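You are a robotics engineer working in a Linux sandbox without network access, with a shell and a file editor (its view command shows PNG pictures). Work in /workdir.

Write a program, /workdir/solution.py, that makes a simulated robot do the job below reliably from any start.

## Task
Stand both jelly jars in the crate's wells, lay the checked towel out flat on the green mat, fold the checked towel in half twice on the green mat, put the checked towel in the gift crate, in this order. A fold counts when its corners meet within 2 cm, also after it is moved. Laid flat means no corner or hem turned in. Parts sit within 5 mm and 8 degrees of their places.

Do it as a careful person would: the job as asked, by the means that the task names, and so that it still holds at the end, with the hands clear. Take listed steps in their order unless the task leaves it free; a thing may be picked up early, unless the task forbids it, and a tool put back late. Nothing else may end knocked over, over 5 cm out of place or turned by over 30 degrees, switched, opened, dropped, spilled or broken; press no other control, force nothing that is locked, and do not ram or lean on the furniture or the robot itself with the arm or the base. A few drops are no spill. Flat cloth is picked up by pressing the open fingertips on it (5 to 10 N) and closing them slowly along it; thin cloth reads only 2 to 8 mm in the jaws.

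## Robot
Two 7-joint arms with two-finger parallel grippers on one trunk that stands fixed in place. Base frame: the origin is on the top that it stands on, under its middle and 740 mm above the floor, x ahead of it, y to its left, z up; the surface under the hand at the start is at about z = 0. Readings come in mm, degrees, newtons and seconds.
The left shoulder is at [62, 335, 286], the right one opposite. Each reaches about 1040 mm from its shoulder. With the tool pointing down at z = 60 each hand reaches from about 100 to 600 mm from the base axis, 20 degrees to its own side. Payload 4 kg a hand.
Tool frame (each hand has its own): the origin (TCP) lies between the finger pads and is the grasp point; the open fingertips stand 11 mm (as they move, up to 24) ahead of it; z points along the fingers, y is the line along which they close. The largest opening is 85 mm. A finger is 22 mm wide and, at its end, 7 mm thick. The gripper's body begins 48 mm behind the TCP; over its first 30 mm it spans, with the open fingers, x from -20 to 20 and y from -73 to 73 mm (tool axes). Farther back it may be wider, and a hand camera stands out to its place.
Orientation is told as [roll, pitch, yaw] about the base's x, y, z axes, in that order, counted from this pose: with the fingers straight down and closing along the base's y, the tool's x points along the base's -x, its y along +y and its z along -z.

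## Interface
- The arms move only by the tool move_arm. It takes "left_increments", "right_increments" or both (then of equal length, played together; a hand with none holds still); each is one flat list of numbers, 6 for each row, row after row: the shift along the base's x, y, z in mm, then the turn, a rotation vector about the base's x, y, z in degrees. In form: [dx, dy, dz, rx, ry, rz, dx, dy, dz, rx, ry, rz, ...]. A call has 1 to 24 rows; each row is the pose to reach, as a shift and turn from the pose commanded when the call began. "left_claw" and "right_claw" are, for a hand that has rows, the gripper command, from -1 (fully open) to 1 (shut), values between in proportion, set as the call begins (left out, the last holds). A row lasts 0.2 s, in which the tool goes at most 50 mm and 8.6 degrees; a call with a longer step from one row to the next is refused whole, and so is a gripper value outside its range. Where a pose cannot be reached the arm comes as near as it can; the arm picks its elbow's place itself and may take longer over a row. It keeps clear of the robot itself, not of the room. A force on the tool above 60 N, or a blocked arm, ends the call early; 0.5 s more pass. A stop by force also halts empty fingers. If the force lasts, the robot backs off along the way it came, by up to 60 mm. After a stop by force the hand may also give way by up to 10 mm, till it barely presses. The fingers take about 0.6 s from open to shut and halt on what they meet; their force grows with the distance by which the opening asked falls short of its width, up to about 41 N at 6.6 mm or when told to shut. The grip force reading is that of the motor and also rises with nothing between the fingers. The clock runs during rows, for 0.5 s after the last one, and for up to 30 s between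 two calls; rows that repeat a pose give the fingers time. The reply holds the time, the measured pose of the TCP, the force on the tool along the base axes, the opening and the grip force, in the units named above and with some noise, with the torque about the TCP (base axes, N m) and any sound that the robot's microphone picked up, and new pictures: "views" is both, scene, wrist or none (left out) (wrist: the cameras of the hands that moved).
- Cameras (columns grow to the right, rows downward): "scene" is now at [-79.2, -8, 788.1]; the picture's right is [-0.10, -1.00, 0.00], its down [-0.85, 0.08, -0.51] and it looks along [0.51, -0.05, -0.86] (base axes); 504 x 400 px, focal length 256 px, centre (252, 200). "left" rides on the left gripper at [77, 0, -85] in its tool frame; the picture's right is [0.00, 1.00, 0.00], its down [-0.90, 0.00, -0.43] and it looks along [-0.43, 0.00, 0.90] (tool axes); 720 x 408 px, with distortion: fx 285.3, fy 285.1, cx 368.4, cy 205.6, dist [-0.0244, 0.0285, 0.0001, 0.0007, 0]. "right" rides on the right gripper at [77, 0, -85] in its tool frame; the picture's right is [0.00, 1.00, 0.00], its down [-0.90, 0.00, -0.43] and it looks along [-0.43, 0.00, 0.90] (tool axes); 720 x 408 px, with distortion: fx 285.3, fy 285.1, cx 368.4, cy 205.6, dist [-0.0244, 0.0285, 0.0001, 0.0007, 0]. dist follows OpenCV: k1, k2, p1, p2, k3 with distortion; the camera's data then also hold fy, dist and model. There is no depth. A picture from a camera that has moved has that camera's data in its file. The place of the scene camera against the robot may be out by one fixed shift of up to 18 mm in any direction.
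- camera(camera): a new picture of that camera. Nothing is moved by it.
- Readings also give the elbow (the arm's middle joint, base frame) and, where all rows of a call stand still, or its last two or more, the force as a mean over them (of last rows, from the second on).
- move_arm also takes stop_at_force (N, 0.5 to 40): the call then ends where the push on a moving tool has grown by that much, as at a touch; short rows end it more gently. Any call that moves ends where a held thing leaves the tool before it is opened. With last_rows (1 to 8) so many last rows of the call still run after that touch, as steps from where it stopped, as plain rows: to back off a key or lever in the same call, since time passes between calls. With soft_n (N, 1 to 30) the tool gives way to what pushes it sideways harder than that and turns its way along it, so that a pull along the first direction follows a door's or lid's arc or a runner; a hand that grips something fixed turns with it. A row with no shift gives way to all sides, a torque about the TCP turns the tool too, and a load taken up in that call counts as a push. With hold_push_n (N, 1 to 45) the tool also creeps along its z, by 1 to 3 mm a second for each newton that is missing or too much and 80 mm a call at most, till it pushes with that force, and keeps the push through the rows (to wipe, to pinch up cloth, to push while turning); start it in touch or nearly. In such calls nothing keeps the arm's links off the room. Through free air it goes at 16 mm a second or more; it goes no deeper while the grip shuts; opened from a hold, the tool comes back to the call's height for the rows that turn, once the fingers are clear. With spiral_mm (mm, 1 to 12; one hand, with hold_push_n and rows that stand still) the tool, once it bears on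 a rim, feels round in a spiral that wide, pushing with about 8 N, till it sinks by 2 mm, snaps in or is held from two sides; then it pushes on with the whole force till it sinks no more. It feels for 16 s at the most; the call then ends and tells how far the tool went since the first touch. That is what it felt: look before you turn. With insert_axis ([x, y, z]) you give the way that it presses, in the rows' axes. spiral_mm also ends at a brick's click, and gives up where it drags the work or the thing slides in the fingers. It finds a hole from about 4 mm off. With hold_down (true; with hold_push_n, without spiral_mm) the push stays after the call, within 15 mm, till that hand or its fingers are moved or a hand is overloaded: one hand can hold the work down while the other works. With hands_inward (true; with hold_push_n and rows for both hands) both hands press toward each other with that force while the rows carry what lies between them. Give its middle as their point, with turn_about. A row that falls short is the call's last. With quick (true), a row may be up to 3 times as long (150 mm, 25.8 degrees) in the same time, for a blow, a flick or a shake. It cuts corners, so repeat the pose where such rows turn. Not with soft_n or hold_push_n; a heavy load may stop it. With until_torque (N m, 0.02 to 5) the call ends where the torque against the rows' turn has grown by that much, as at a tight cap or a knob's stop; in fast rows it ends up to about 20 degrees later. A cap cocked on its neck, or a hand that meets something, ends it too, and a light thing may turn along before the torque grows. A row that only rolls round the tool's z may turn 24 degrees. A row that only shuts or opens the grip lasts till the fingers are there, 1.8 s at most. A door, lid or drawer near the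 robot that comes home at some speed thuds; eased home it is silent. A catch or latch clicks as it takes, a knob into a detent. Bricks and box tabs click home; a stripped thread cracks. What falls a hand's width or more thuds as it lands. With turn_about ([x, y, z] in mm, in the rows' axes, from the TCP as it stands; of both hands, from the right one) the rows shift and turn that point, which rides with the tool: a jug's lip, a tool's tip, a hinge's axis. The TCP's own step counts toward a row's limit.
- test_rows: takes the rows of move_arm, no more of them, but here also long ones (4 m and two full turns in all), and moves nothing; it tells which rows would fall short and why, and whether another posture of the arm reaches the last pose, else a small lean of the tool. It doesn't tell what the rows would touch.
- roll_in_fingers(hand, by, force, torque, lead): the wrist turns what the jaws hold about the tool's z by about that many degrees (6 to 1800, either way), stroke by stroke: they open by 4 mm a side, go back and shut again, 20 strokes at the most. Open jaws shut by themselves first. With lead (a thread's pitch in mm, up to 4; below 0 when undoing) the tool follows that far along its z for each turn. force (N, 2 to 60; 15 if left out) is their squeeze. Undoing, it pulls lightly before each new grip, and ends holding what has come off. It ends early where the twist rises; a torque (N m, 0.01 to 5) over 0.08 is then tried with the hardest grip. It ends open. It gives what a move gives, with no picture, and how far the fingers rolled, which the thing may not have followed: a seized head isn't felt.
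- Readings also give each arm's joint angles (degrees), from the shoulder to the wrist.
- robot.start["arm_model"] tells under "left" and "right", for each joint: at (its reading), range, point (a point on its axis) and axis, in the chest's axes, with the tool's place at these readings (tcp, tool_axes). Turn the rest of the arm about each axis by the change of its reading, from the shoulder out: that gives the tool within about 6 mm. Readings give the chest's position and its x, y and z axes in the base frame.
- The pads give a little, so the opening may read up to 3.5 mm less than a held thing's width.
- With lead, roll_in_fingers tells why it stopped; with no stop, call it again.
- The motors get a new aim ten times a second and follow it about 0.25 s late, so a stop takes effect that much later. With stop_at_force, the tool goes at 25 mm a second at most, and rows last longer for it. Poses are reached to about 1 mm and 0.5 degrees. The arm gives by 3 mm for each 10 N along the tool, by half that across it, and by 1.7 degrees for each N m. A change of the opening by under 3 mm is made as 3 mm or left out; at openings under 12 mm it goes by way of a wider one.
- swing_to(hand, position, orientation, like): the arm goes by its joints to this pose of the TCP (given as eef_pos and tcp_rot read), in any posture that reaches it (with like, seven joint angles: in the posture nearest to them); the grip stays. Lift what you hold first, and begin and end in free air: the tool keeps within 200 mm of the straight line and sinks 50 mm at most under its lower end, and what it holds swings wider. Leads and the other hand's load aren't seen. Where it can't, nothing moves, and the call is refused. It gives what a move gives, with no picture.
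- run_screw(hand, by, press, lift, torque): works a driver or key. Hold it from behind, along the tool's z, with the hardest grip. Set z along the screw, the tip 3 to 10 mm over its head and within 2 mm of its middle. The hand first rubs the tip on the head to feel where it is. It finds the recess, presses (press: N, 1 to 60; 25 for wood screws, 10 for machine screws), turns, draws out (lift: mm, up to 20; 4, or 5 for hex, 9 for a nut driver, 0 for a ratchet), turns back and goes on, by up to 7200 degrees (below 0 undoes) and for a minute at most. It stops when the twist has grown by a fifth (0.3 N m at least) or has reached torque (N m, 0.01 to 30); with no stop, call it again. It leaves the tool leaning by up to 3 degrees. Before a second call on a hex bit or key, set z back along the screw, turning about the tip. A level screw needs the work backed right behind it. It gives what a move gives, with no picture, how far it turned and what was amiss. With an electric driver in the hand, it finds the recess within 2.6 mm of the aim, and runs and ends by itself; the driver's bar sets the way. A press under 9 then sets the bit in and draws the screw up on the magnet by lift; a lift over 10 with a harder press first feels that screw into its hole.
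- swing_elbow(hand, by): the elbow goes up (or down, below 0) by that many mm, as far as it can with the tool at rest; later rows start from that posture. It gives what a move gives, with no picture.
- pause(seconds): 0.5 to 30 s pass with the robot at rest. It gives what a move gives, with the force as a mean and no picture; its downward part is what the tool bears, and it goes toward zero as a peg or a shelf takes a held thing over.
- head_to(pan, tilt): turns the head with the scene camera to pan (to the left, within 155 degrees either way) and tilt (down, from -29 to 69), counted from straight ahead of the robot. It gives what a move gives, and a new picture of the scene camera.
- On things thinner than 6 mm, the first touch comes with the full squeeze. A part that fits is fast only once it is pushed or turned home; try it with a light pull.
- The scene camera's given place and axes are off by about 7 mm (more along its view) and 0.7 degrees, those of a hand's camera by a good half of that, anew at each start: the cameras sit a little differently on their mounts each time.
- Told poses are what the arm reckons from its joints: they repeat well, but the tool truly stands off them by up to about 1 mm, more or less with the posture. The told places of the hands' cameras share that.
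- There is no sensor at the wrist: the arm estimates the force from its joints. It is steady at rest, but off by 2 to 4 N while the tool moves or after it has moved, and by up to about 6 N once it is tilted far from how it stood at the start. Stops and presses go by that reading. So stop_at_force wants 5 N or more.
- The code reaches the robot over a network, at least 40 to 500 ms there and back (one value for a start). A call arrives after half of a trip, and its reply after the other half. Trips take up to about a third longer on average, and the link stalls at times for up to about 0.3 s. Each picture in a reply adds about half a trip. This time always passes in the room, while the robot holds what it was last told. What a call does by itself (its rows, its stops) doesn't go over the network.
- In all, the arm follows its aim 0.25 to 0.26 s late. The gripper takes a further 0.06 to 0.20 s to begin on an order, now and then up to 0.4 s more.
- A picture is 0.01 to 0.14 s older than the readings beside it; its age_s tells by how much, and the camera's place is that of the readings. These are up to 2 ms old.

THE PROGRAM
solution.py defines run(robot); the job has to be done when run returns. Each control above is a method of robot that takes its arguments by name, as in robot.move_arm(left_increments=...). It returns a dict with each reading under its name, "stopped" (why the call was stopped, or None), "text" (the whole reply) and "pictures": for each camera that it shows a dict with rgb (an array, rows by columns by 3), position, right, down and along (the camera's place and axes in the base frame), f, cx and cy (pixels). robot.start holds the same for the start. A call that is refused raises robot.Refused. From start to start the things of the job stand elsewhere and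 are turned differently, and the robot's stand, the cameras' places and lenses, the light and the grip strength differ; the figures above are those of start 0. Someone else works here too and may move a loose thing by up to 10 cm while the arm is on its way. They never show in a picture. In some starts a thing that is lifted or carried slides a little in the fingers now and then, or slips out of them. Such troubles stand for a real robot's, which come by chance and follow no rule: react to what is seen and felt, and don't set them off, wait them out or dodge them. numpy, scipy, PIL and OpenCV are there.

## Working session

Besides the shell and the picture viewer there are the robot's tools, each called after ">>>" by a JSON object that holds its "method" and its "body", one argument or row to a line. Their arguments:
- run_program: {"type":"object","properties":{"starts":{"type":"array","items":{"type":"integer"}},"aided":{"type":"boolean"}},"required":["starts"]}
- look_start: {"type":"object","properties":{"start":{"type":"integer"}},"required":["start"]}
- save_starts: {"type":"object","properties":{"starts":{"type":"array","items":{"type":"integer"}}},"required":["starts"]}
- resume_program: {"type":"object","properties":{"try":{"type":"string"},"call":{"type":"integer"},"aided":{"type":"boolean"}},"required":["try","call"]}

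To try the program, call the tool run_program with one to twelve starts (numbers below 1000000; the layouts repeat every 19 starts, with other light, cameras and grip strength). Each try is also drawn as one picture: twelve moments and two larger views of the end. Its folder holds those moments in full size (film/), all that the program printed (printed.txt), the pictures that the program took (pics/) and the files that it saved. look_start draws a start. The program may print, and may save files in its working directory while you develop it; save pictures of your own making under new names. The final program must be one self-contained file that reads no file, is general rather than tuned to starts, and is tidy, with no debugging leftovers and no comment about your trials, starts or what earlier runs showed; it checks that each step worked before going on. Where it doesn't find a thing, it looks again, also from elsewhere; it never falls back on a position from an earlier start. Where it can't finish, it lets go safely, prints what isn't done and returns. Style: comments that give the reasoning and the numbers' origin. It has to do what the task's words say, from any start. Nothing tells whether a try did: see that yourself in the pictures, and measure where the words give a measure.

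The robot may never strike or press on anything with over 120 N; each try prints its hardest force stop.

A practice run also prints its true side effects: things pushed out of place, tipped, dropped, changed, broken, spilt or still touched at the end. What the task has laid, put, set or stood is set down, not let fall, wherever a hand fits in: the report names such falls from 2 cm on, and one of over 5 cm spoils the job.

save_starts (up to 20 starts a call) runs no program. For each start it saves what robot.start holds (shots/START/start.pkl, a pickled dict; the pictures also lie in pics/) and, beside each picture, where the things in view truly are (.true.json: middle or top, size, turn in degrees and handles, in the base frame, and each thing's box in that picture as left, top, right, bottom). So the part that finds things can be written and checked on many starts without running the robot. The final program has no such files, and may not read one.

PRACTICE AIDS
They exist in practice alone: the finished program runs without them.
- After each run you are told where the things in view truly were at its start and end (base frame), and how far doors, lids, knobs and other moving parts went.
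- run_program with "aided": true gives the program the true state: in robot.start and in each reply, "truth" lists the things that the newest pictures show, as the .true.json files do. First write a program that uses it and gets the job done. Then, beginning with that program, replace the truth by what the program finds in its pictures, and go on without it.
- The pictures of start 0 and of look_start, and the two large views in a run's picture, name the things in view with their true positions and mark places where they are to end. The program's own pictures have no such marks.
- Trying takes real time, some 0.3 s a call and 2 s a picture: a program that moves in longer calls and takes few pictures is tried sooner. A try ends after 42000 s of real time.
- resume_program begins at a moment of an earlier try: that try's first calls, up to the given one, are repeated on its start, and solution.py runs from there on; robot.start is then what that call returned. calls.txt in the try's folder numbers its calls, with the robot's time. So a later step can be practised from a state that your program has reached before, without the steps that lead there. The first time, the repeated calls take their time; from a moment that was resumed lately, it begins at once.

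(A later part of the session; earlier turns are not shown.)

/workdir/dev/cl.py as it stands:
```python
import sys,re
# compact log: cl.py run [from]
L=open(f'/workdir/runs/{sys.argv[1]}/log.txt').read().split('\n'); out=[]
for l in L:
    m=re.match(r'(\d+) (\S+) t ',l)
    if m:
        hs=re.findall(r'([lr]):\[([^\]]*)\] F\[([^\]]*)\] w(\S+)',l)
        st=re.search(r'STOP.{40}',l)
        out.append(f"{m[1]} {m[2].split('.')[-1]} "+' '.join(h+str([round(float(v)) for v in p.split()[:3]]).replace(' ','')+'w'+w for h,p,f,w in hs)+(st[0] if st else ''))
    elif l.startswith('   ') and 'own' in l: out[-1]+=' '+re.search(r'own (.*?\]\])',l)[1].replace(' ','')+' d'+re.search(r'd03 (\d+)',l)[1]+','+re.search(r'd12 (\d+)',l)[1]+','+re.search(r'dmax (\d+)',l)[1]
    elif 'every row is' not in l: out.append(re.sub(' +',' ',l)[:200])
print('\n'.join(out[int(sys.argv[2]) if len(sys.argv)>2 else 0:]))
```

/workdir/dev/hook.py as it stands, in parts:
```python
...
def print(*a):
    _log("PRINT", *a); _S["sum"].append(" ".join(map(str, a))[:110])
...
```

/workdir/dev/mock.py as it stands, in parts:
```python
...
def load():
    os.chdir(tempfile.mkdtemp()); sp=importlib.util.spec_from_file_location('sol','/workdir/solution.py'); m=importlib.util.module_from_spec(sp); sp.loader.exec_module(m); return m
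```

```bash
cd /workdir; cat dev/x8.py dev/x9.py dev/x10.py dev/x11.py dev/s7.py
```

```text
NOMINAL = {"left": [45, 40, 60, 95, -35, 80, 100], "right": [-45, 40, -70, 95, 35, 80, 100]}
def tidy(self, hand):
    r = self.reading
    self.reading = self.robot.swing_to(hand=hand, position=list(r[hand + "_eef_pos"]), orientation=list(r[hand + "_tcp_rot"]), like=NOMINAL[hand])
    note("tidy", self.reading[hand + "_joint angles"], self.reading[hand + "_elbow"], self.reading["time"])
Arms.tidy = tidy

def pinch2(self, grips, poses, press=7):
    arms = self.arms
    arms.move(arms.over({hand: shifted(pose, z=70) for hand, pose in poses.items()}), {hand: grip.opening for hand, grip in grips.items()})
    arms.move({hand: [touching(poses[hand], V.get("start z", 5))] for hand in grips}, step=35)
    arms.move(dict.fromkeys(grips, []), rest=3, hold_push_n=press, views=DEV_VIEWS)
    g = next(iter(grips.values()))
    count = int(np.ceil((g.opening - 14) / V.get("close step", 12)))
    for part in list(np.linspace(0, 1 - 14 / g.opening, count + 1)[1:]) * bool(g.slide) + [1]:
        arms.move({hand: [shifted(arms.pose(hand), grip.centre + part * grip.slide * grip.inward - arms.pose(hand)[:2])] for hand, grip in grips.items()},
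                  {hand: grip.opening * (1 - part) for hand, grip in grips.items()}, rest=1 + 2 * (part == 1), hold_push_n=press, views=DEV_VIEWS)
    arms.move({hand: [shifted(arms.pose(hand), z=28)] for hand in grips}, step=15)
    if not self.holds(grips): raise Setback("the fingers shut on nothing")

def middle_fold(self, grips, yaws, drop, way, ends, press=7):
    arms = self.arms
    poses = {hand: level_pose(hand, grip.centre, 0, yaws[hand]) for hand, grip in grips.items()}
    pinch2(self, grips, poses, press)
    run = 1.25 * drop
    def at(hand, back, z): return hand_pose(ends[hand] - back * way, z, yaws[hand])
    arms.move({hand: [shifted(poses[hand], z=drop + 15), at(hand, run, drop + 15)] for hand in grips}, step=30, views="both")
    arms.move({hand: [at(hand, 0.65 * run, drop - 45), at(hand, 22, 30), at(hand, 0, V.get("end z", 12))] for hand in grips}, step=25, views="both")
    arms.move({hand: [shifted(arms.pose(hand), 8 * way)] for hand in grips}, dict.fromkeys(grips, 36), rest=1, views=DEV_VIEWS)
    arms.move({hand: [shifted(arms.pose(hand), z=70)] for hand in grips}, step=30)

def fold1(self, towel):
    self.arms.tidy("right")
    nr, fr, fl, nl = towel.quad()
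    l, r = (nl + fl) / 2, (nr + fr) / 2
    across = unit(l - r); way = -left_of(across)
    grips = {"left": Grip(l - V["inset"] * across, way, V["open1"], 0), "right": Grip(r + V["inset"] * across, way, V["open1"], 0)}
    half = dist(l, r) / 2 - V["inset"]
    mat = self.bench.mat
    ends = {hand: placed(mat, (150, 8 + SIDE[hand] * half)) for hand in HANDS}
    middle_fold(self, grips, {hand: bearing(way) + 90 * SIDE[hand] for hand in HANDS}, TOWEL_SHORT / 2 - V["open1"] / 2, heading(mat[2]), ends)
    towel = self.bench.look_at_towel(placed(mat, [(x, y) for x in (-20, 195) for y in (-245, 260)]), 5.0)
    note("towel", towel); self.misfit(towel, (TOWEL_SHORT / 2, TOWEL_LONG))
    return towel

def fold2(self, towel):
    nr, fr, fl, nl = corners = towel.quad()
    along = unit(nl + fl - nr - fr); out = -left_of(along)
    grip = Grip(corners.mean(0) + V["off2"] * out, along, V["open2"], 0)
    mat = self.bench.mat
    sign = V["way2"]
    middle_fold(self, {"right": grip}, {"right": wrapped(bearing(out) + V["yaw2"], -130)}, TOWEL_LONG / 2 - V["open2"] / 2, sign * along, {"right": grip.centre + sign * 130 * along}, V["press2"])
    towel = self.bench.look_at_towel(self.around(np.array([corners.mean(0) + x * out + sign * y * along for x in (-75, 75) for y in (-80, 150)])), 8.0)
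    note("towel", towel); self.misfit(towel, (TOWEL_SHORT / 2, TOWEL_LONG / 2))
    return towel
Cloth.fold_lengthwise, Cloth.fold_across = fold1, fold2

def common():
    global DEV_VIEWS, DEV_SCENE
    DEV_VIEWS, DEV_SCENE = "wrist", "both"
    resumed([285, -219.8, .1], [306, 185, .1], [2.3, 2.8, 5.6, .3, .2, .4], [-.3, -.5, 4.7, -.1, -.5, .5])
    spread = Cloth.spread
    Cloth.spread = lambda self, expected: spread(self, placed(self.bench.mat, [(x, y) for x in (-140, 200) for y in (-250, 260)]))

def fold2b(self, towel):
    arms = self.arms
    nr, fr, fl, nl = corners = towel.quad()
    along = unit(nl + fl - nr - fr); out = -left_of(along)
    w = V["open2"]; c = w - V["outside"]
    start, goal = nr + V["a2"] * unit(fr - nr), nl + V["a2"] * unit(fl - nl)
    grip = Grip(start + (c - w / 2) * along, along, w)
    yaw = wrapped(bearing(out) + V["yaw2"], -130)
    pose = level_pose("right", grip.centre, 0, yaw)
    pose[4:] -= V["tilt2"] * along
    pinch2(self, {"right": grip}, {"right": pose}, V["press2"])
    a = shifted(pose, grip.point - pose[:2]); b = hand_pose(goal - (c - V["over2"]) * along, 0, yaw, V["lean2"] * along)
    radius = dist(start, goal) / 2 - c
    legs = ((0.05, 35), (0.3, 0.72 * radius), (0.5, 0.85 * radius))
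    arms.move({"right": [shifted(a + part * (b - a), z=z) for part, z in legs]}, step=30, views="both")
    own = _S["truth"]["checked towel"]["own_corners"]
    if sorted(c[2] for c in own)[2] < 80: raise Setback("one layer only")
    legs = ((0.7, 0.75 * radius), (0.97, 40), (1, V["end z2"]))
    arms.move({"right": [shifted(a + part * (b - a), z=z) for part, z in legs]}, step=25, views="both")
    here = arms.pose("right"); wide = V["release w2"]
    closing = tool_frame(here)[1][:, 1]; closing *= np.sign(closing[:2] @ along)
    arms.move({"right": [shifted(here, wide / 2 * closing[:2], z=here[2] - min(closing[2], 0) * wide / 2)]}, {"right": wide}, step=12, rest=2, views="wrist")
    here = arms.pose("right"); up = -tool_frame(here)[1][:, 2]
    arms.move({"right": [shifted(here, 60 * up[:2], z=here[2] + 60 * up[2])]}, step=20, views="wrist")
    towel = self.bench.look_at_towel(self.around(np.array([(nr + nl) / 2, (fr + fl) / 2, fl, nl])), 8.0)
    note("towel", towel); self.misfit(towel, (TOWEL_SHORT / 2, TOWEL_LONG / 2))
    if towel.area > 0.275 * 436 * 297: raise Setback("askew")
    return towel

def stow2(self, towel):
    arms, bench = self.arms, self.bench
    nr, fr, fl, nl = corners = towel.quad()
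    along = unit(nl + fl - nr - fr); out = -left_of(along)
    w = V["open3"]; c = w - V["outside3"]
    grip = Grip(nr + V["a3"] * unit(fr - nr) + (c - w / 2) * along, along, w)
    side = V["a3"] - dist(nr, fr) / 2
    yaw = wrapped(bearing(out), -130); turn = wrapped(bench.crate[2] - bearing(along))
    pose = level_pose("right", grip.centre, 0, yaw)
    pose[4:] -= V["tilt3"] * along
    arms.move(arms.over({"left": hand_pose((330, 620), 260, 90)}))
    pinch2(self, {"right": grip}, {"right": pose}, V["press3"])
    drop = TOWEL_LONG / 2 - c
    def at(x, z): return hand_pose(placed(bench.crate, (x, -side)), z, yaw + turn)
    far, near = BAY_MIDDLE[0] + BAY_SIZE[0] / 2, BAY_MIDDLE[0] - BAY_SIZE[0] / 2
    end = near + 14 + c - 8
    arms.move({"right": [shifted(pose, (c + 20) * along, z=70), shifted(pose, 130 * along, z=drop + 70)]}, step=30, views="both")
    arms.move({"right": [at(far - 50, drop + 70), at(far - 8, drop + 50)]}, step=35, views="both")
    arms.move({"right": [at(far - 8, drop + 15), at(far - 70, drop - 35), at(end + 18, 38), at(end, 18)]}, step=22, views="both")
    arms.move({"right": [shifted(arms.pose("right"), (-6, 0))]}, {"right": 34}, rest=1, views="wrist")
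    arms.move({"right": [shifted(arms.pose("right"), z=120)]}, step=30)
    view = bench.look({"right": camera_pose(bench.crate[:2] + (-20, -10), 340, -90, 20)})["right"]
    towel = Towel(view, bench.crate[:2], 10.0)
    note("towel", towel); self.misfit(towel, (TOWEL_LONG / 2, TOWEL_SHORT / 2))

def after_fold1():
    def spread(self, expected):
        towel = self.bench.look_at_towel(placed(self.bench.mat, [(x, y) for x in (-20, 195) for y in (-245, 260)]), 5.0)
        note("towel", towel); return towel
    Cloth.spread = spread; Cloth.fold_lengthwise = lambda self, towel: towel
def tilted(hand, xy, yaw, tilt, prefer=0):
    for lean in sorted(range(-24, 46), key=lambda v: abs(v - prefer)):
        pose = hand_pose(xy, 0, yaw, lean * heading(yaw) + tilt)
        if in_reach(hand, pose): return pose

def check(self, name, paths):
    if not self.arms.can_follow(paths): raise Setback(name + " out of reach")

def foldB1(self, towel):
    arms, mat = self.arms, self.bench.mat
    if abs(arms.reading["right_joint angles"][0]) > 110: arms.tidy("right")
    nr, fr, fl, nl = towel.quad()
    near, far = (nr + nl) / 2, (fr + fl) / 2
    out = unit(far - near); way = left_of(out); w = V["open1"]
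    grips = {"left": Grip(near + V["inset"] * out, way, w, 0), "right": Grip(far - V["inset"] * out, way, w, 0)}
    yaws = {"left": bearing(out) + 180, "right": bearing(out) - 180}
    poses = {hand: tilted(hand, grips[hand].centre, yaws[hand], 0, -V["lean1"]) for hand in HANDS}
    drop = TOWEL_LONG / 2 - w / 2; run = 1.3 * drop
    half = dist(near, far) / 2 - V["inset"]
    def at(hand, back, z): return hand_pose(placed(mat, (25 - SIDE[hand] * half, 218 - back)), z, mat[2] + 180 * SIDE[hand], poses[hand][4:])
    up = {hand: [shifted(poses[hand], z=drop + 15), at(hand, run, drop + 15)] for hand in HANDS}
    down = {hand: [at(hand, 0.68 * run, drop - 45), at(hand, 22, 30), at(hand, 0, 12)] for hand in HANDS}
    check(self, "fold 1", {hand: arms.over(poses)[hand] + up[hand] + down[hand] for hand in HANDS})
    pinch2(self, grips, poses)
    arms.move(up, step=30, views="both"); arms.move(down, step=25, views="both")
    arms.move({hand: [shifted(arms.pose(hand), 8 * way)] for hand in grips}, dict.fromkeys(grips, 36), rest=1)
    arms.move({hand: [shifted(arms.pose(hand), z=70)] for hand in grips}, step=30)
    return lookB1(self)

def lookB1(self):
    arms, mat = self.arms, self.bench.mat
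    arms.move(arms.over({"left": self.bench.parked("left")}))
    towel = self.bench.look_at_towel(placed(mat, [(x, y) for x in (-150, 200) for y in (0, 275)]), 5.0)
    note("towel", towel); self.misfit(towel, (TOWEL_SHORT, TOWEL_LONG / 2))
    return towel

def edge_grips(a, b, inward, w, outside, insets):
    along = unit(b - a); c = w - outside
    return {"right": Grip(a + insets[0] * along + (c - w / 2) * inward, inward, w),
            "left": Grip(b - insets[1] * along + (c - w / 2) * inward, inward, w)}, c

def release(self, grips, direction, wide):
    arms = self.arms
    if V.get("release press"):
        arms.move(dict.fromkeys(grips, []), rest=3, hold_push_n=V["release press"])
    arms.move({hand: [shifted(arms.pose(hand), wide / 2 * direction)] for hand in grips}, dict.fromkeys(grips, wide), step=12, rest=2, views="wrist")
    arms.move({hand: [shifted(arms.pose(hand), z=75)] for hand in grips}, step=25)

def foldB2(self, towel):
    arms, mat = self.arms, self.bench.mat
    nr, fr, fl, nl = towel.quad()
    out = -left_of(unit(fl - fr))
    grips, c = edge_grips(fr, fl, -out, V["open2"], V["outside"], V["insets2"])
    yaws = {"left": bearing(out) + 270, "right": bearing(out) - 90}
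    poses = {hand: tilted(hand, grips[hand].centre, yaws[hand], V["tilt2"] * out) for hand in HANDS}
    L = TOWEL_SHORT - c; R = TOWEL_SHORT / 2 - c
    def at(hand, x, z): return hand_pose(grips[hand].point + (c + x) * out, z, yaws[hand], poses[hand][4:] - V["tilt2"] * out)
    # x is counted from where the free edge is to lie
    up = {hand: [at(hand, -c - 10, 60), at(hand, -60, L + 12), at(hand, 55, L + 12)] for hand in HANDS}
    down = {hand: [at(hand, -20, L - 55), at(hand, -L + 60, 105), at(hand, -L + V["taut2"], 60)] for hand in HANDS}
    back = {hand: [at(hand, -TOWEL_SHORT / 2 - 0.4 * R, 0.85 * R), at(hand, -TOWEL_SHORT / 2 + 0.3 * R, 0.85 * R), at(hand, -c - 8, 35), at(hand, -c + V["over2"], V["end z2"])] for hand in HANDS}
    check(self, "fold 2", {hand: arms.over(poses)[hand] + up[hand] + down[hand] + back[hand] for hand in HANDS})
    pinch2(self, grips, poses, V["press2"])
    arms.move(up, step=30, views="both")
    own = _S["truth"]["checked towel"]["own_corners"]
    if sorted(c[2] for c in own)[2] < 150: raise Setback("one layer only")
    arms.move(down, step=28, views="both"); arms.move(back, step=25, views="both")
    release(self, grips, out, V["release w2"])
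    return lookB2(self)

def lookB2(self):
    arms, mat = self.arms, self.bench.mat
    arms.move(arms.over({"left": self.bench.parked("left")}))
    towel = self.bench.look_at_towel(placed(mat, [(x, y) for x in (-10, 200) for y in (0, 275)]), 8.0)
    note("towel", towel); self.misfit(towel, (TOWEL_SHORT / 2, TOWEL_LONG / 2))
    return towel

def stowB(self, towel):
    arms, bench = self.arms, self.bench
    nr, fr, fl, nl = towel.quad()
    out = -left_of(unit(nl - nr))
    grips, c = edge_grips(nr, nl, out, V["open3"], V["outside3"], V["insets3"])
    yaws = {"left": bearing(out) + 270, "right": bearing(out) - 90}
    poses = {hand: tilted(hand, grips[hand].centre, yaws[hand], -V["tilt3"] * out) for hand in HANDS}
    drop = TOWEL_SHORT / 2 - c
    turn = wrapped(bench.crate[2] - 90 - bearing(out))
    span = dist(grips["left"].point, grips["right"].point)
    xs = {"right": BAY_MIDDLE[0] - 118 + V["insets3"][0]}; xs["left"] = xs["right"] + span
    def at(hand, y, z): return hand_pose(placed(bench.crate, (xs[hand], y)), z, yaws[hand] + turn)
    start = np.mean([grips[h].point for h in HANDS], 0); goal = placed(bench.crate, (xs["right"] + span / 2, -190))
    def turning(hand, part): return hand_pose(placed(np.r_[start + part * (goal - start), part * turn], grips[hand].point - start), drop + 30, yaws[hand] + part * turn)
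    up = {hand: [shifted(poses[hand], (c / 2 + 10) * out, z=60)] + [turning(hand, p) for p in (0, .25, .5, .75, 1)] for hand in HANDS}
    end = TOWEL_SHORT / 4 - c + V["end y3"]
    down = {hand: [at(hand, -100, drop + V["wall z"]), at(hand, end - 0.75 * drop, drop - 8), at(hand, end - 18, 50), at(hand, end, 20)] for hand in HANDS}
    check(self, "stow", {hand: arms.over(poses)[hand] + up[hand] + down[hand] for hand in HANDS})
    pinch2(self, grips, poses, V["press3"])
    arms.move(up, step=30, views="both")
    arms.move({h: p[:2] for h, p in down.items()}, step=22, views="both"); arms.move({h: p[2:] for h, p in down.items()}, step=22, views="both")
    release(self, grips, left_of(heading(bench.crate[2])), V["release w3"])
    arms.move(arms.over({"right": bench.parked("right")}))
    view = bench.look({"left": camera_pose(bench.crate[:2] + (-20, 20), 340, 180, 20)})["left"]
    towel = Towel(view, bench.crate[:2], 10.0)
    note("towel", towel); self.misfit(towel, (TOWEL_LONG / 2, TOWEL_SHORT / 2))
Cloth.fold_lengthwise, Cloth.fold_across, Cloth.stow = foldB1, foldB2, stowB
def straddle(self, grips, yaws, thick, press):
    arms = self.arms
    def at(hand, part, z):
        grip = grips[hand]; w = grip.opening * (1 - part)
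        tilt = min(np.degrees(thick / (w + 7)), V["most tilt"] * thick)
        return shifted(tilted(hand, grip.centre + part * grip.slide * grip.inward, yaws[hand], -tilt * grip.inward), z=z)
    arms.move(arms.over({hand: at(hand, 0, 70) for hand in grips}), {hand: grip.opening for hand, grip in grips.items()})
    arms.move({hand: [at(hand, 0, 8 + thick / 2)] for hand in grips}, step=35)
    arms.move(dict.fromkeys(grips, []), rest=3, hold_push_n=press, views=DEV_VIEWS)
    for part in V["parts"]:
        arms.move({hand: [at(hand, part, arms.pose(hand)[2])] for hand in grips},
                  {hand: grip.opening * (1 - part) for hand, grip in grips.items()}, rest=1 + 2 * (part == 1), hold_push_n=press, views=DEV_VIEWS)
    arms.move({hand: [shifted(arms.pose(hand), z=28)] for hand in grips}, step=15)
    if not self.holds(grips): raise Setback("the fingers shut on nothing")

def free_corner(self, expected):
    towels = [self.bench.towel_in(self.bench.view(h), expected[:2], 4.0) for h in HANDS]
    line, tangent = (np.concatenate([getattr(t, n)[~t.cut] for t in towels]) for n in ("line", "tangent"))
    local, along = local_to(expected, line), heading(expected[2])
    edge = (tangent @ along > 0.9) & (np.abs(local[:, 1]) < 60) & (np.abs(local[:, 0] - TOWEL_LONG / 4) < 100)
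    point, direction = fit_line(line[edge]); direction *= np.sign(direction @ along)
    local = local_to(np.r_[point, bearing(direction)], line)
    side = (tangent @ left_of(direction) < -0.9) & (np.abs(local[:, 1] - 35) < 25) & (np.abs(local_to(expected, line)[:, 0]) < 40)
    note("edge points", edge.sum(), side.sum())
    return np.r_[point + np.median(local[side, 0]) * direction, bearing(direction)]

def foldZ2(self, towel):
    arms, mat = self.arms, self.bench.mat
    nr, fr, fl, nl = towel.quad()
    out = -left_of(unit(fl - fr))
    grips, c = edge_grips(fr, fl, -out, V["open2"], V["outside"], V["insets2"])
    yaws = {"left": bearing(out) + 270, "right": bearing(out) - 90}
    poses = {hand: tilted(hand, grips[hand].centre, yaws[hand], V["tilt2"] * out) for hand in HANDS}
    L = TOWEL_SHORT - c; R = TOWEL_SHORT / 2 - c
    turn = wrapped(mat[2] - 90 - bearing(out))
    span = dist(grips["left"].point, grips["right"].point)
    edge = np.r_[placed(mat, (68, 95)), mat[2]]
    def at(hand, y, z, x=0): return hand_pose(placed(edge, (x + SIDE[hand] * span / 2, y)), z, yaws[hand] + turn)
    start = np.mean([grips[h].point for h in HANDS], 0); goal = placed(edge, (0, -V["run2"]))
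    def turning(hand, part, z): return hand_pose(placed(np.r_[start + part * (goal - start) - 70 * np.sin(part * np.pi) * out, part * turn], grips[hand].point - start), z, yaws[hand] + part * turn)
    up = {hand: [shifted(poses[hand], -(c / 2 + 10) * out, z=60)] + [turning(hand, p, z) for p, z in ((.2, 170), (.4, L + 12), (.6, L + 12), (.8, L + 12), (1, L + 12))] for hand in HANDS}
    down = {hand: [at(hand, 35, L - 55), at(hand, TOWEL_SHORT / 2 + V["beyond2"], R - 8)] for hand in HANDS}
    corner = np.r_[placed(edge, (-span / 2 - V["insets2"][0], 0)), edge[2]]
    def on(corner, hand, y, z): return hand_pose(placed(corner, (V["insets2"][0] + (hand == "left") * span, y)), z, yaws[hand] + turn + corner[2] - edge[2])
    def back(corner): return {hand: [on(corner, hand, TOWEL_SHORT / 2 - 0.6 * R, 0.72 * R), on(corner, hand, c + 8, 38), on(corner, hand, c - V["over2"], V["end z2"])] for hand in HANDS}
    check(self, "fold 2", {hand: arms.over(poses)[hand] + up[hand] + down[hand] + back(corner)[hand] for hand in HANDS})
    straddle(self, grips, yaws, V["thick2"], V["press2"])
    arms.move(up, step=30, views="both")
    own = _S["truth"]["checked towel"]["own_corners"]
    if sorted(c[2] for c in own)[2] < 150: raise Setback("one layer only")
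    arms.move(down, step=25, views="both")
    arms.move({hand: [at(hand, TOWEL_SHORT / 2 - 0.1 * R, 0.9 * R)] for hand in HANDS}, step=25, views="both", rest=1)
    seen = free_corner(self, corner)
    note("corner expected", corner, "seen", seen)
    arms.move(back(seen), step=22, views="both")
    releaseZ(self, grips, -left_of(heading(mat[2])), V["release w2"], V.get("release press2"))
    return lookZ2(self)

def releaseZ(self, grips, direction, wide, press):
    arms = self.arms; opts = {"hold_push_n": press} if press else {}
    if press: arms.move(dict.fromkeys(grips, []), rest=3, views="wrist", **opts)
    for a, b in ((0, .5), (.5, 1)):
        arms.move({hand: [shifted(arms.pose(hand), (b - a) * wide / 2 * direction)] for hand in grips}, dict.fromkeys(grips, b * wide), step=14, rest=1, views="wrist", **opts)
    arms.move({hand: [shifted(arms.pose(hand), z=75)] for hand in grips}, step=25, views="wrist")

def lookZ2(self):
    arms, mat = self.arms, self.bench.mat
    views = self.bench.look({"left": hand_pose(placed(mat, (200, 430)), 260, 180), "right": camera_pose(placed(mat, (68 + 50, 170)), 300, -180, 20)})
    towel = self.bench.towel_in(views["right"], placed(mat, (68, 170)), 8.0)
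    note("towel", towel); self.misfit(towel, (TOWEL_LONG / 2, TOWEL_SHORT / 2))
    if V.get("stop2"): raise Setback("stop")
    return towel

def carry(self, towel, goal, into):
    arms, bench = self.arms, self.bench
    nr, fr, fl, nl = towel.quad()
    out = left_of(unit(fl - nl))
    grips, c = edge_grips(nl, fl, -out, V["open3"], V["outside3"], V["insets3"])
    yaws = {"left": bearing(out) + 90, "right": bearing(out) - 270}
    poses = {hand: tilted(hand, grips[hand].centre, yaws[hand], V["tilt3"] * out) for hand in HANDS}
    drop = TOWEL_SHORT / 2 - c
    turn = wrapped(goal[2] + 90 - bearing(out))
    span = dist(grips["left"].point, grips["right"].point)
    def at(hand, y, z): return hand_pose(placed(goal, (SIDE[hand] * span / 2, y)), z, yaws[hand] + turn)
    end = TOWEL_SHORT / 4 - c
    up = {hand: [shifted(poses[hand], -(c / 2 + 10) * out, z=60), shifted(poses[hand], -85 * out, z=drop + 22)] for hand in HANDS}
    if into:
        for hand in HANDS: up[hand] += [at(hand, -200, drop + 30)]
        down = {hand: [at(hand, -105, drop + V["wall z"]), at(hand, end - 0.75 * drop, drop - 8), at(hand, end - 18, 50), at(hand, end, 20)] for hand in HANDS}
    else:
        down = {hand: [at(hand, end - 1.2 * drop, drop + 18), at(hand, end - 0.7 * drop, drop - 25), at(hand, end - 18, 38), at(hand, end, 14)] for hand in HANDS}
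    check(self, "carry", {hand: arms.over(poses)[hand] + up[hand] + down[hand] for hand in HANDS})
    straddle(self, grips, yaws, V["thick3"], V["press3"])
    arms.move(up, step=30, views="wrist")
    arms.move({h: p[:2] for h, p in down.items()}, step=22, views="wrist"); arms.move({h: p[2:] for h, p in down.items()}, step=22, views="wrist")
    releaseZ(self, grips, left_of(heading(goal[2])), V["release w3"], V.get("release press3"))

def stowZ(self, towel):
    arms, bench = self.arms, self.bench
    if V.get("relay"):
        carry(self, towel, np.r_[placed(bench.mat, (68, 170)), bench.mat[2]], False)
        towel = lookZ2(self)
    carry(self, towel, np.r_[placed(bench.crate, (BAY_MIDDLE[0] - 5, V["end y3"])), bench.crate[2]], True)
    view = bench.look({"left": camera_pose(bench.crate[:2] + (60, 20), 340, 180, 15), "right": bench.parked("right")})["left"]
    towel = Towel(view, bench.crate[:2], 10.0)
    note("towel", towel); self.misfit(towel, (TOWEL_LONG / 2, TOWEL_SHORT / 2))
Cloth.fold_across, Cloth.stow = foldZ2, stowZ

def after_B1():
    def spread(self, expected):
        view = self.bench.view("right")
        towel = self.bench.towel_in(view, placed(self.bench.mat, (25, 137)), 5.0)
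        note("towel", towel); return towel
    Cloth.spread = spread; Cloth.fold_lengthwise = lambda self, towel: towel
def hang_and_lay(self, name, centres, poses, goal, turn, drop, opening, press):
    """goal: pose of the crease's middle at the end; its heading is the way of laying."""
    arms = self.arms
    start = np.mean([centres[h] for h in HANDS], 0); way = heading(goal[2])
    def at(hand, middle, part, z):
        pivot = np.r_[0, 0, part * turn]
        return hand_pose(middle + placed(pivot, centres[hand] - start), z, poses[hand][3] + part * turn, placed(pivot, poses[hand][4:]))
    run = V["run"] * drop; first = goal[:2] - run * way
    up = {hand: [at(hand, start, 0, drop + 18)] + [at(hand, start + p * (first - start), p, drop + 18) for p in (.33, .67, 1)] for hand in HANDS}
    down = {hand: [at(hand, goal[:2] - back * way, 1, z) for back, z in ((0.66 * run, 0.76 * drop), (22, 32), (0, V["end z"]))] for hand in HANDS}
    check(self, name, {hand: arms.over(poses)[hand] + up[hand] + down[hand] for hand in HANDS})
    pinch2(self, {hand: Grip(centres[hand], way, opening, 0) for hand in HANDS}, poses, press)
    arms.move(up, step=28, views="wrist", rest=2); arms.move(down, step=22, views="wrist")
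    arms.move({hand: [shifted(arms.pose(hand), 8 * way)] for hand in HANDS}, dict.fromkeys(HANDS, 36), rest=1, views="wrist")
    arms.move({hand: [shifted(arms.pose(hand), z=70)] for hand in HANDS}, step=30)

def foldE1(self, towel):
    arms, mat = self.arms, self.bench.mat
    if abs(arms.reading["right_joint angles"][0]) > 110: arms.tidy("right")
    nr, fr, fl, nl = towel.quad()
    near, far = (nr + nl) / 2, (fr + fl) / 2
    out = unit(far - near); shift = V["shift1"] * left_of(out)
    centres = {"left": near + V["inset"] * out + shift, "right": far - V["inset"] * out + shift}
    poses = {hand: level_pose(hand, centres[hand], 0, bearing(out) + 180 * SIDE[hand]) for hand in HANDS}
    hang_and_lay(self, "fold 1", centres, poses, np.r_[placed(mat, (32, 55)), mat[2] - 90], wrapped(mat[2] - bearing(out)), TOWEL_LONG / 2 - 28, 56, 7)
    return lookE1(self)

def lookE1(self):
    mat = self.bench.mat
    views = self.bench.look({"left": camera_pose(placed(mat, (32, 150)), 300, 90, 20), "right": hand_pose(placed(mat, (180, -190)), 240, -150)})
    towel = self.bench.towel_in(views["left"], placed(mat, (32, 137)), 4.0)
    note("towel", towel); self.misfit(towel, (TOWEL_SHORT, TOWEL_LONG / 2))
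    side = towel.tangent @ heading(mat[2]) < -0.9
    note("E by phase", [round(np.angle(w.mean()) / 2 / np.pi * PERIOD, 1) for w in np.array_split(towel.wave[side], 5)])
    return towel

def foldE2(self, towel):
    arms, mat = self.arms, self.bench.mat
    nr, fr, fl, nl = towel.quad()
    crease, hem = (nr + fr) / 2, (nl + fl) / 2
    out = unit(hem - crease); shift = V["shift2"] * left_of(out)
    def edge(point): return point - towel.depth(point) * unit(np.mean([crease, hem], 0) - point)
    crease, hem = edge(crease), edge(hem)
    centres = {"left": hem - V["hem in"] * out + shift, "right": crease + V["crease in"] * out + shift}
    poses = {"left": tilted("left", centres["left"], bearing(out), 0, V["lean2"]), "right": tilted("right", centres["right"], bearing(out) - 360, 0, V["crease lean"])}
    hang_and_lay(self, "fold 2", centres, poses, np.r_[placed(mat, (68, 218)), mat[2] + 90], wrapped(mat[2] + 180 - bearing(out)), TOWEL_SHORT / 2 - V["open2"] / 2, V["open2"], V["press2"])
    return lookE2(self)

def lookE2(self):
    mat = self.bench.mat
    views = self.bench.look({"left": camera_pose(placed(mat, (100, 170)), 290, 180, 20), "right": hand_pose(placed(mat, (200, -150)), 240, -180)})
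    towel = self.bench.towel_in(views["left"], placed(mat, (68, 170)), 6.0)
    note("towel", towel); self.misfit(towel, (TOWEL_LONG / 2, TOWEL_SHORT / 2))
    if towel.area > 0.29 * 436 * 297: raise Setback("askew")
    self.arms.move({"left": [hand_pose(placed(mat, (200, 400)), 240, 180)]})
    return towel
Cloth.fold_lengthwise, Cloth.fold_across = foldE1, foldE2
def setup(k):
    common()
    V.update({"inset": 25, "shift1": 6, "run": 1.3, "end z": 13, "shift2": 0, "hem in": 11, "crease in": 8, "lean2": 18, "crease lean": -6, "open2": 56, "press2": 8,
              "most tilt": 1.8, "parts": (.22, .45, .7, 1), "thick3": 5.2,
              "open3": 48, "outside3": 4, "insets3": (27, 27), "press3": 10, "tilt3": 6, "end y3": 10, "wall z": 15, "release w3": 44})
```

```bash
cd /workdir; for r in 007 008 009 010 011 012 013 014 015 016 017 019 020 021; do echo "== $r"; grep -h "^TOWEL" runs/${r}_start5/log.txt | tail -n 3 | cut -c1-220; done; python3 -c "
import json
d=json.load(open('runs/020_start5/'+sorted(f for f in __import__('os').listdir('runs/020_start5') if f.endswith('.json') and f.startswith('p0'))[-1]))
for t in d['truth']: print(t)
"
```

```text
== 007
== 008
TOWEL 8 area 0.98 open 0.98 top 15.0 own [[174, -423, 5], [456, -417, 3], [461, 10, 13], [183, 3, 3]] d03 426 d12 427 d01 282 d23 278 dmax 520
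== 009
TOWEL 2 area 0.97 open 0.98 top 15.0 own [[174, -423, 5], [456, -417, 3], [461, 10, 13], [183, 3, 3]] d03 426 d12 427 d01 282 d23 278 dmax 520
TOWEL 13 area 0.44 open 0.46 top 33.0 own [[515, -371, 24], [466, -416, 3], [464, 9, 8], [463, -13, 33]] d03 362 d12 425 d01 70 d23 33 dmax 425
== 010
TOWEL 2 area 0.97 open 0.98 top 15.0 own [[174, -423, 5], [456, -417, 3], [461, 10, 13], [183, 3, 3]] d03 426 d12 427 d01 282 d23 278 dmax 520
TOWEL 14 area 0.50 open 0.51 top 21.0 own [[444, -401, 6], [456, -417, 3], [468, 9, 8], [453, -3, 16]] d03 398 d12 426 d01 20 d23 21 dmax 426
== 011
TOWEL 2 area 0.97 open 0.98 top 15.0 own [[174, -423, 5], [456, -417, 3], [461, 10, 13], [183, 3, 3]] d03 426 d12 427 d01 282 d23 278 dmax 520
== 012
TOWEL 2 area 0.97 open 0.98 top 15.0 own [[174, -423, 5], [456, -417, 3], [461, 10, 13], [183, 3, 3]] d03 426 d12 427 d01 282 d23 278 dmax 520
TOWEL 14 area 0.48 open 0.5 top 18.0 own [[316, -431, 13], [318, -428, 9], [311, 6, 3], [312, -7, 9]] d03 424 d12 434 d01 5 d23 14 dmax 437
TOWEL 26 area 0.26 open 0.27 top 48.0 own [[274, -266, 3], [403, -331, 11], [383, -151, 3], [304, -244, 9]] d03 38 d12 181 d01 145 d23 122 dmax 181
== 013
TOWEL 2 area 0.48 open 0.5 top 18.0 own [[316, -431, 13], [318, -428, 9], [311, 6, 3], [312, -7, 9]] d03 424 d12 434 d01 5 d23 14 dmax 437
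TOWEL 18 area 0.28 open 0.29 top 35.0 own [[314, -4, 21], [334, -197, 12], [311, 6, 3], [311, -7, 5]] d03 17 d12 204 d01 194 d23 13 dmax 204
TOWEL 34 area 0.14 open 0.18 top 88.0 own [[325, 49, 16], [271, 182, 18], [243, 92, 6], [364, 51, 1]] d03 42 d12 95 d01 144 d23 128 dmax 162
== 014
TOWEL 2 area 0.48 open 0.5 top 18.0 own [[316, -431, 13], [318, -428, 9], [311, 6, 3], [312, -7, 9]] d03 424 d12 434 d01 5 d23 14 dmax 437
TOWEL 17 area 0.24 open 0.26 top 44.0 own [[310, 3, 21], [353, -93, 44], [311, 5, 3], [311, -6, 5]] d03 18 d12 114 d01 108 d23 11 dmax 114
TOWEL 33 area 0.36 open 0.26 top 34.0 own [[376, 229, 10], [355, 240, 12], [340, 256, 6], [362, 257, 6]] d03 32 d12 23 d01 24 d23 22 dmax 45
== 015
TOWEL 2 area 0.97 open 0.98 top 15.0 own [[174, -423, 5], [456, -417, 3], [461, 10, 13], [183, 3, 3]] d03 426 d12 427 d01 282 d23 278 dmax 520
TOWEL 17 area 0.51 open 0.52 top 16.0 own [[163, -199, 16], [453, -200, 3], [463, -195, 3], [169, -198, 10]] d03 9 d12 11 d01 290 d23 294 dmax 300
== 016
TOWEL 0 area 0.51 open 0.52 top 16.0 own [[163, -199, 16], [453, -200, 3], [463, -195, 3], [169, -198, 10]] d03 9 d12 11 d01 290 d23 294 dmax 300
TOWEL 18 area 0.28 open 0.33 top 35.0 own [[249, -166, 3], [262, -86, 27], [254, -70, 6], [258, -170, 3]] d03 10 d12 28 d01 85 d23 100 dmax 100
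== 017
TOWEL 0 area 0.51 open 0.52 top 16.0 own [[163, -199, 16], [453, -200, 3], [463, -195, 3], [169, -198, 10]] d03 9 d12 11 d01 290 d23 294 dmax 300
== 019
TOWEL 0 area 0.51 open 0.52 top 16.0 own [[163, -199, 16], [453, -200, 3], [463, -195, 3], [169, -198, 10]] d03 9 d12 11 d01 290 d23 294 dmax 300
== 020
TOWEL 0 area 0.51 open 0.52 top 16.0 own [[163, -199, 16], [453, -200, 3], [463, -195, 3], [169, -198, 10]] d03 9 d12 11 d01 290 d23 294 dmax 300
TOWEL 19 area 0.23 open 0.25 top 31.0 own [[249, -128, 3], [254, -137, 13], [261, -135, 9], [276, -152, 3]] d03 36 d12 8 d01 14 d23 23 dmax 36
TOWEL 35 area 0.27 open 0.28 top 21.0 own [[241, -95, 3], [252, -109, 8], [257, -115, 6], [267, -143, 3]] d03 55 d12 8 d01 18 d23 30 dmax 55
== 021
TOWEL 2 area 0.97 open 0.98 top 15.0 own [[174, -423, 5], [456, -417, 3], [461, 10, 13], [183, 3, 3]] d03 426 d12 427 d01 282 d23 278 dmax 520
TOWEL 15 area 0.25 open 0.49 top 36.0 own [[193, 47, 3], [477, -4, 11], [468, 10, 10], [181, 7, 4]] d03 42 d12 17 d01 289 d23 287 dmax 296
TOWEL 26 area 0.26 open 0.28 top 43.0 own [[268, -133, 3], [428, -39, 3], [226, -112, 3], [239, -123, 3]] d03 31 d12 215 d01 186 d23 17 dmax 215
{'name': 'cactus jelly jar', 'centre': [445.0, 251.0, 46.0], 'size': [56.0, 56.0, 82.0], 'yaw': -126.0, 'tilt': 0, 'foot_top_z': [5.0, 87.0]}
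{'name': 'cactus jelly jar', 'centre': [446.0, 116.0, 46.0], 'size': [56.0, 56.0, 82.0], 'yaw': 170.0, 'tilt': 0, 'foot_top_z': [5.0, 87.0]}
{'name': 'checked towel', 'centre': [352.0, -65.0, 7.0], 'corners': [[465.0, -9.0, 3.0], [252.0, 7.0, 23.0], [251.0, -134.0, 8.0], [446.0, -147.0, 5.0]], 'top_z': 25.0, 'own_corners': [[241.0, -95.0, 3.0], [252.0, -104.0, 9.0], [258.0, -116.0, 6.0], [267.0, -143.0, 3.0]], 'lies_open': 0.27}
{'name': 'green mat', 'top': [285.0, -220.0, 2.0], 'size': [530.0, 380.0], 'yaw': 90.0}
{'name': 'gift crate', 'top': [272.0, 185.0, 5.0], 'size': [196.0, 267.0], 'yaw': 90.0}
{'name': 'gift crate', 'centre': [306.0, 185.0, 20.0], 'size': [208.0, 347.0, 40.0], 'yaw': 90.0, 'tilt': 0, 'foot_top_z': [0.0, 40.0]}
```

```bash
cd /workdir; python3 dev/cl.py 016_start5 | cut -c1-230; echo; python3 dev/cl.py 020_start5 | cut -c1-230
```

```text
TOWEL 0 area 0.51 open 0.52 top 16.0 own [[163, -199, 16], [453, -200, 3], [463, -195, 3], [169, -198, 10]] d03 9 d12 11 d01 290 d23 294 dmax 300
2 pinch2 l[439,-6,139]w48.0 r[443,-176,140]w48.5
3 pinch2 l[439,-6,70]w48.0 r[444,-175,69]w48.5
4 pinch2 l[438,-6,8]w48.0 r[444,-175,8]w48.5
5 pinch2 l[439,-7,2]w48.5 r[445,-175,1]w48.8 [[163,-199,16],[453,-200,3],[463,-195,3],[169,-198,10]] d9,11,300
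6 pinch2 l[437,-7,3]w37.2 r[441,-175,3]w37.5 [[167,-201,15],[457,-199,3],[460,-195,3],[170,-198,11]] d6,5,293
7 pinch2 l[427,-6,4]w25.5 r[430,-176,4]w24.5 [[167,-201,15],[446,-196,25],[442,-195,3],[170,-198,11]] d6,22,279
8 pinch2 l[418,-7,4]w13.5 r[426,-175,5]w12.5 [[167,-201,15],[439,-196,30],[432,-195,3],[170,-198,11]] d6,28,272
9 pinch2 l[416,-7,4]w8.0 r[422,-176,5]w3.2 [[167,-201,15],[427,-196,36],[424,-196,3],[170,-198,11]] d6,33,261
10 pinch2 l[411,-7,22]w8.0 r[419,-177,24]w3.2
11 foldZ2 l[438,-179,266]w6.8 r[269,-180,266]w3.2 [[249,-171,7],[251,-182,297],[248,-181,264],[259,-186,6]] d18,33,291
12 foldZ2 l[437,40,97]w6.8 r[268,39,96]w3.2 [[249,-168,3],[249,37,128],[247,38,94],[259,-172,3]] d11,34,244
13 foldZ2 l[437,13,95]w6.8 r[268,13,96]w3.2 [[249,-168,3],[250,11,127],[247,12,93],[259,-172,3]] d11,34,221
NOTE edge left [33, 34, 35, 35, 35, 34, -5]
NOTE edge right [26, -12, -8, -8, 32, -5]
NOTE free [[-104.0, -43.0], [-94.0, -47.0]] held [[-106.0, 137.0], [-103.0, 136.0]] seen dy 31.62963777311456 dx 5.183214524612538
14 foldZ2 l[442,-50,14]w6.8 r[273,-50,13]w3.2 [[249,-166,3],[255,-51,45],[252,-51,11],[258,-170,3]] d10,34,126
15 releaseZ l[443,-63,14]w24.8 r[273,-62,14]w25.2 [[249,-166,3],[262,-74,44],[254,-70,7],[258,-170,3]] d10,38,104
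16 releaseZ l[443,-75,14]w49.5 r[273,-75,14]w50.5 [[249,-166,3],[262,-86,27],[254,-70,6],[258,-170,3]] d10,28,100
17 releaseZ l[443,-75,76]w49.5 r[273,-75,75]w50.5 [[249,-166,3],[262,-86,27],[254,-70,6],[258,-170,3]] d10,28,100
18 look l[484,211,259]w85.2 r[368,-49,173]w85.2
TOWEL 18 area 0.28 open 0.33 top 35.0 own [[249, -166, 3], [262, -86, 27], [254, -70, 6], [258, -170, 3]] d03 10 d12 28 d01 85 d23 100 dmax 100
NOTE quad [[249.0, -171.0], [463.0, -166.0], [467.0, 18.0], [244.0, 18.0]] sides [213.9 183.8 223.4 188.8] lacking [31.4 1.1 3.7 2.4] area 1.136
{'name': 'checked towel', 'centre': [354.0, -64.0, 7.0], 'corners': [[465.0, -164.0, 3.0], [466.0, 16.0, 4.0], [247.0, 18.0, 8.0], [249.0, -166.0, 3.0]], 'top_z': 35.0, 'own_corners': [[249.0, -166.0,
20 pinch2 l[439,2,70]w43.5 r[270,2,70]w44.5
21 pinch2 l[440,2,8]w43.5 r[272,2,8]w44.5
22 pinch2 l[441,1,3]w44.0 r[272,1,3]w44.5 [[249,-166,3],[262,-85,27],[254,-70,7],[258,-170,3]] d10,26,100
23 pinch2 l[442,0,4]w34.8 r[271,-2,4]w34.8 [[249,-166,3],[262,-82,28],[255,-73,7],[258,-170,3]] d10,24,97
24 pinch2 l[440,-10,5]w23.5 r[271,-7,6]w24.5 [[249,-166,3],[261,-84,27],[254,-72,7],[258,-170,3]] d10,24,98
25 pinch2 l[440,-14,5]w14.5 r[271,-13,7]w15.2 [[249,-169,3],[259,-86,22],[252,-83,9],[259,-172,3]] d10,15,89
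26 pinch2 l[440,-20,6]w6.0 r[273,-22,8]w5.5 [[251,-175,3],[257,-78,14],[251,-86,7],[261,-179,3]] d11,12,102
27 pinch2 l[439,-21,24]w4.0 r[269,-24,24]w3.5
28 stowZ l[352,-14,140]w4.0 r[182,-15,140]w3.5 [[162,-91,3],[165,-37,81],[156,-27,73],[166,-93,3]] d4,16,97
29 stowZ l[352,148,103]w4.0 r[183,149,102]w3.5 [[154,23,3],[165,106,55],[157,106,50],[157,21,4]] d4,9,99
30 stowZ l[351,231,20]w4.0 r[182,231,21]w3.5 [[151,87,33],[163,175,13],[156,166,11],[157,87,38]] d8,12,92
31 releaseZ l[351,241,20]w20.0 r[182,241,20]w19.5 [[151,87,33],[162,174,12],[156,164,11],[156,87,38]] d7,12,91
32 releaseZ l[352,250,20]w40.0 r[182,250,20]w40.5 [[150,89,33],[162,176,12],[156,165,11],[156,89,38]] d8,13,91
33 releaseZ l[352,251,75]w40.0 r[182,250,75]w40.5 [[150,91,33],[162,176,12],[156,166,11],[156,91,38]] d8,12,89
34 stowZ r[182,250,76]w40.5
PRINT Not done: the right hand fell short
35 let_go l[351,252,140]w40.0 r[181,251,140]w40.5


TOWEL 0 area 0.51 open 0.52 top 16.0 own [[163, -199, 16], [453, -200, 3], [463, -195, 3], [169, -198, 10]] d03 9 d12 11 d01 290 d23 294 dmax 300
2 straddle l[437,-5,140]w50.0 r[442,-175,139]w50.5
3 straddle l[436,-6,70]w50.0 r[441,-175,70]w50.5
4 straddle l[436,-6,9]w50.0 r[442,-175,8]w50.5
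5 straddle l[438,-7,1]w50.8 r[442,-175,0]w51.2 [[163,-199,16],[453,-200,3],[463,-195,3],[169,-198,10]] d9,11,300
6 straddle l[436,-7,2]w39.5 r[441,-175,2]w40.0 [[167,-199,16],[456,-198,4],[461,-195,3],[170,-197,11]] d6,6,294
7 straddle l[428,-6,4]w28.0 r[433,-175,4]w27.2 [[168,-198,16],[447,-198,15],[446,-195,5],[171,-197,12]] d5,10,279
8 straddle l[415,-7,4]w14.0 r[422,-175,4]w13.5 [[168,-198,16],[428,-198,7],[428,-194,3],[171,-197,12]] d5,6,260
9 straddle l[410,-8,5]w3.5 r[418,-175,5]w6.5 [[168,-198,16],[421,-198,8],[421,-194,4],[171,-197,12]] d5,6,253
10 straddle l[405,-8,22]w2.8 r[412,-175,21]w4.5
11 foldZ2 l[437,-135,263]w2.5 r[270,-139,264]w4.5 [[247,-126,8],[246,-140,268],[256,-140,262],[260,-150,5]] d27,12,264
12 foldZ2 l[437,40,94]w2.5 r[269,38,94]w4.5 [[252,-119,3],[246,36,97],[255,36,91],[264,-145,3]] d29,11,205
13 foldZ2 l[437,14,92]w2.5 r[268,14,92]w4.5 [[252,-119,3],[245,12,96],[254,13,90],[264,-145,3]] d29,11,183
NOTE edge points 94 26
NOTE corner expected [ 240.3 -124.9 0.1] seen [ 253.1 -166.2 9.4]
14 foldZ2 l[440,-91,15]w2.5 r[274,-118,15]w4.5 [[250,-125,3],[251,-124,18],[261,-121,13],[267,-148,3]] d29,12,33
15 releaseZ l[441,-92,13]w2.5 r[274,-118,10]w4.5 [[250,-125,3],[251,-123,13],[261,-121,8],[267,-148,3]] d29,11,31
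16 releaseZ l[442,-105,12]w27.5 r[272,-132,10]w27.5 [[250,-127,3],[255,-142,14],[261,-128,7],[275,-152,3]] d35,17,35
17 releaseZ l[442,-118,8]w54.5 r[272,-145,7]w54.5 [[249,-128,3],[253,-142,16],[259,-131,8],[276,-152,3]] d36,15,36
18 releaseZ l[442,-118,75]w54.5 r[272,-146,75]w54.5 [[249,-128,3],[254,-137,13],[261,-135,9],[276,-152,3]] d36,8,36
19 look l[484,210,260]w85.2 r[367,-49,172]w85.2
TOWEL 19 area 0.23 open 0.25 top 31.0 own [[249, -128, 3], [254, -137, 13], [261, -135, 9], [276, -152, 3]] d03 36 d12 8 d01 14 d23 23 dmax 36
NOTE quad [[245.0, -131.0], [469.0, -159.0], [460.0, -9.0], [231.0, -14.0]] sides [225.3 149.9 228.9 117.9] lacking [ 4.1 26.5 1.9 4.5] area 0.915
21 straddle l[434,-30,69]w48.5 r[258,-34,70]w48.5
22 straddle l[434,-30,11]w48.5 r[259,-34,10]w48.5
23 straddle l[433,-31,3]w48.8 r[259,-34,2]w48.8 [[249,-128,3],[254,-137,13],[261,-135,9],[276,-152,3]] d36,8,36
24 straddle l[434,-30,4]w37.5 r[259,-36,4]w38.5 [[249,-128,3],[253,-133,13],[260,-134,10],[276,-152,3]] d36,8,36
25 straddle l[435,-42,5]w26.0 r[259,-42,5]w26.5 [[249,-128,3],[253,-134,12],[260,-134,10],[276,-152,3]] d36,7,36
26 straddle l[434,-48,5]w16.0 r[258,-52,6]w14.8 [[247,-130,3],[251,-139,13],[258,-137,9],[276,-152,3]] d36,8,36
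27 straddle l[434,-55,5]w14.5 r[259,-56,9]w7.2 [[246,-135,3],[248,-139,13],[255,-136,9],[275,-156,3]] d36,9,36
28 straddle l[433,-56,24]w14.0 r[260,-61,22]w4.0
29 carry l[435,-115,127]w14.0 r[260,-118,127]w4.0 [[241,-108,7],[248,-140,37],[253,-139,26],[273,-149,3]] d52,12,52
30 carry l[440,-93,80]w14.0 r[265,-92,79]w4.0 [[242,-114,3],[254,-136,5],[258,-137,6],[273,-150,3]] d48,4,48
31 carry l[440,-19,13]w14.5 r[266,-20,18]w4.5 [[241,-95,3],[250,-111,7],[256,-114,6],[267,-143,3]] d55,7,55
32 releaseZ l[440,-8,14]w22.5 r[265,-8,14]w22.5 [[241,-95,3],[251,-109,8],[257,-115,6],[267,-143,3]] d55,9,55
33 releaseZ l[441,4,13]w44.5 r[266,3,14]w44.5 [[241,-95,3],[252,-109,8],[257,-115,6],[267,-143,3]] d55,8,55
34 releaseZ l[440,3,76]w44.5 r[266,2,75]w44.5 [[241,-95,3],[252,-109,8],[257,-115,6],[267,-143,3]] d55,8,55
35 look l[484,210,260]w85.2 r[367,-50,172]w85.2
TOWEL 35 area 0.27 open 0.28 top 21.0 own [[241, -95, 3], [252, -109, 8], [257, -115, 6], [267, -143, 3]] d03 55 d12 8 d01 18 d23 30 dmax 55
NOTE quad [[242.0, -135.0], [469.0, -151.0], [467.0, 8.0], [246.0, 23.0]] sides [227.7 159.7 221.3 158.8] lacking [ 9.4 21.2 2.6 3.5] area 1.064
37 straddle l[439,-9,70]w48.5 r[272,2,70]w48.5
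38 straddle l[439,-10,10]w48.5 r[272,1,10]w48.5
39 straddle l[439,-10,3]w48.5 r[272,1,2]w48.8 [[241,-95,3],[252,-109,8],[257,-115,6],[267,-143,3]] d55,8,55
40 straddle l[440,-12,4]w38.5 r[272,1,4]w38.8 [[241,-95,3],[253,-103,9],[258,-115,6],[267,-143,3]] d55,13,55
41 straddle l[438,-20,5]w25.5 r[272,-8,6]w24.8STOP stopped in row 2 (left hand): the held  [[241,-95,3],[252,-104,9],[258,-116,6],[267,-143,3]] d55,14,55
PRINT Not done: stopped in row 2 (left hand): the held thing left the tool; the commanded pose is now the measured one
42 let_go l[440,-20,140]w25.5 r[272,-8,140]w27.5
```

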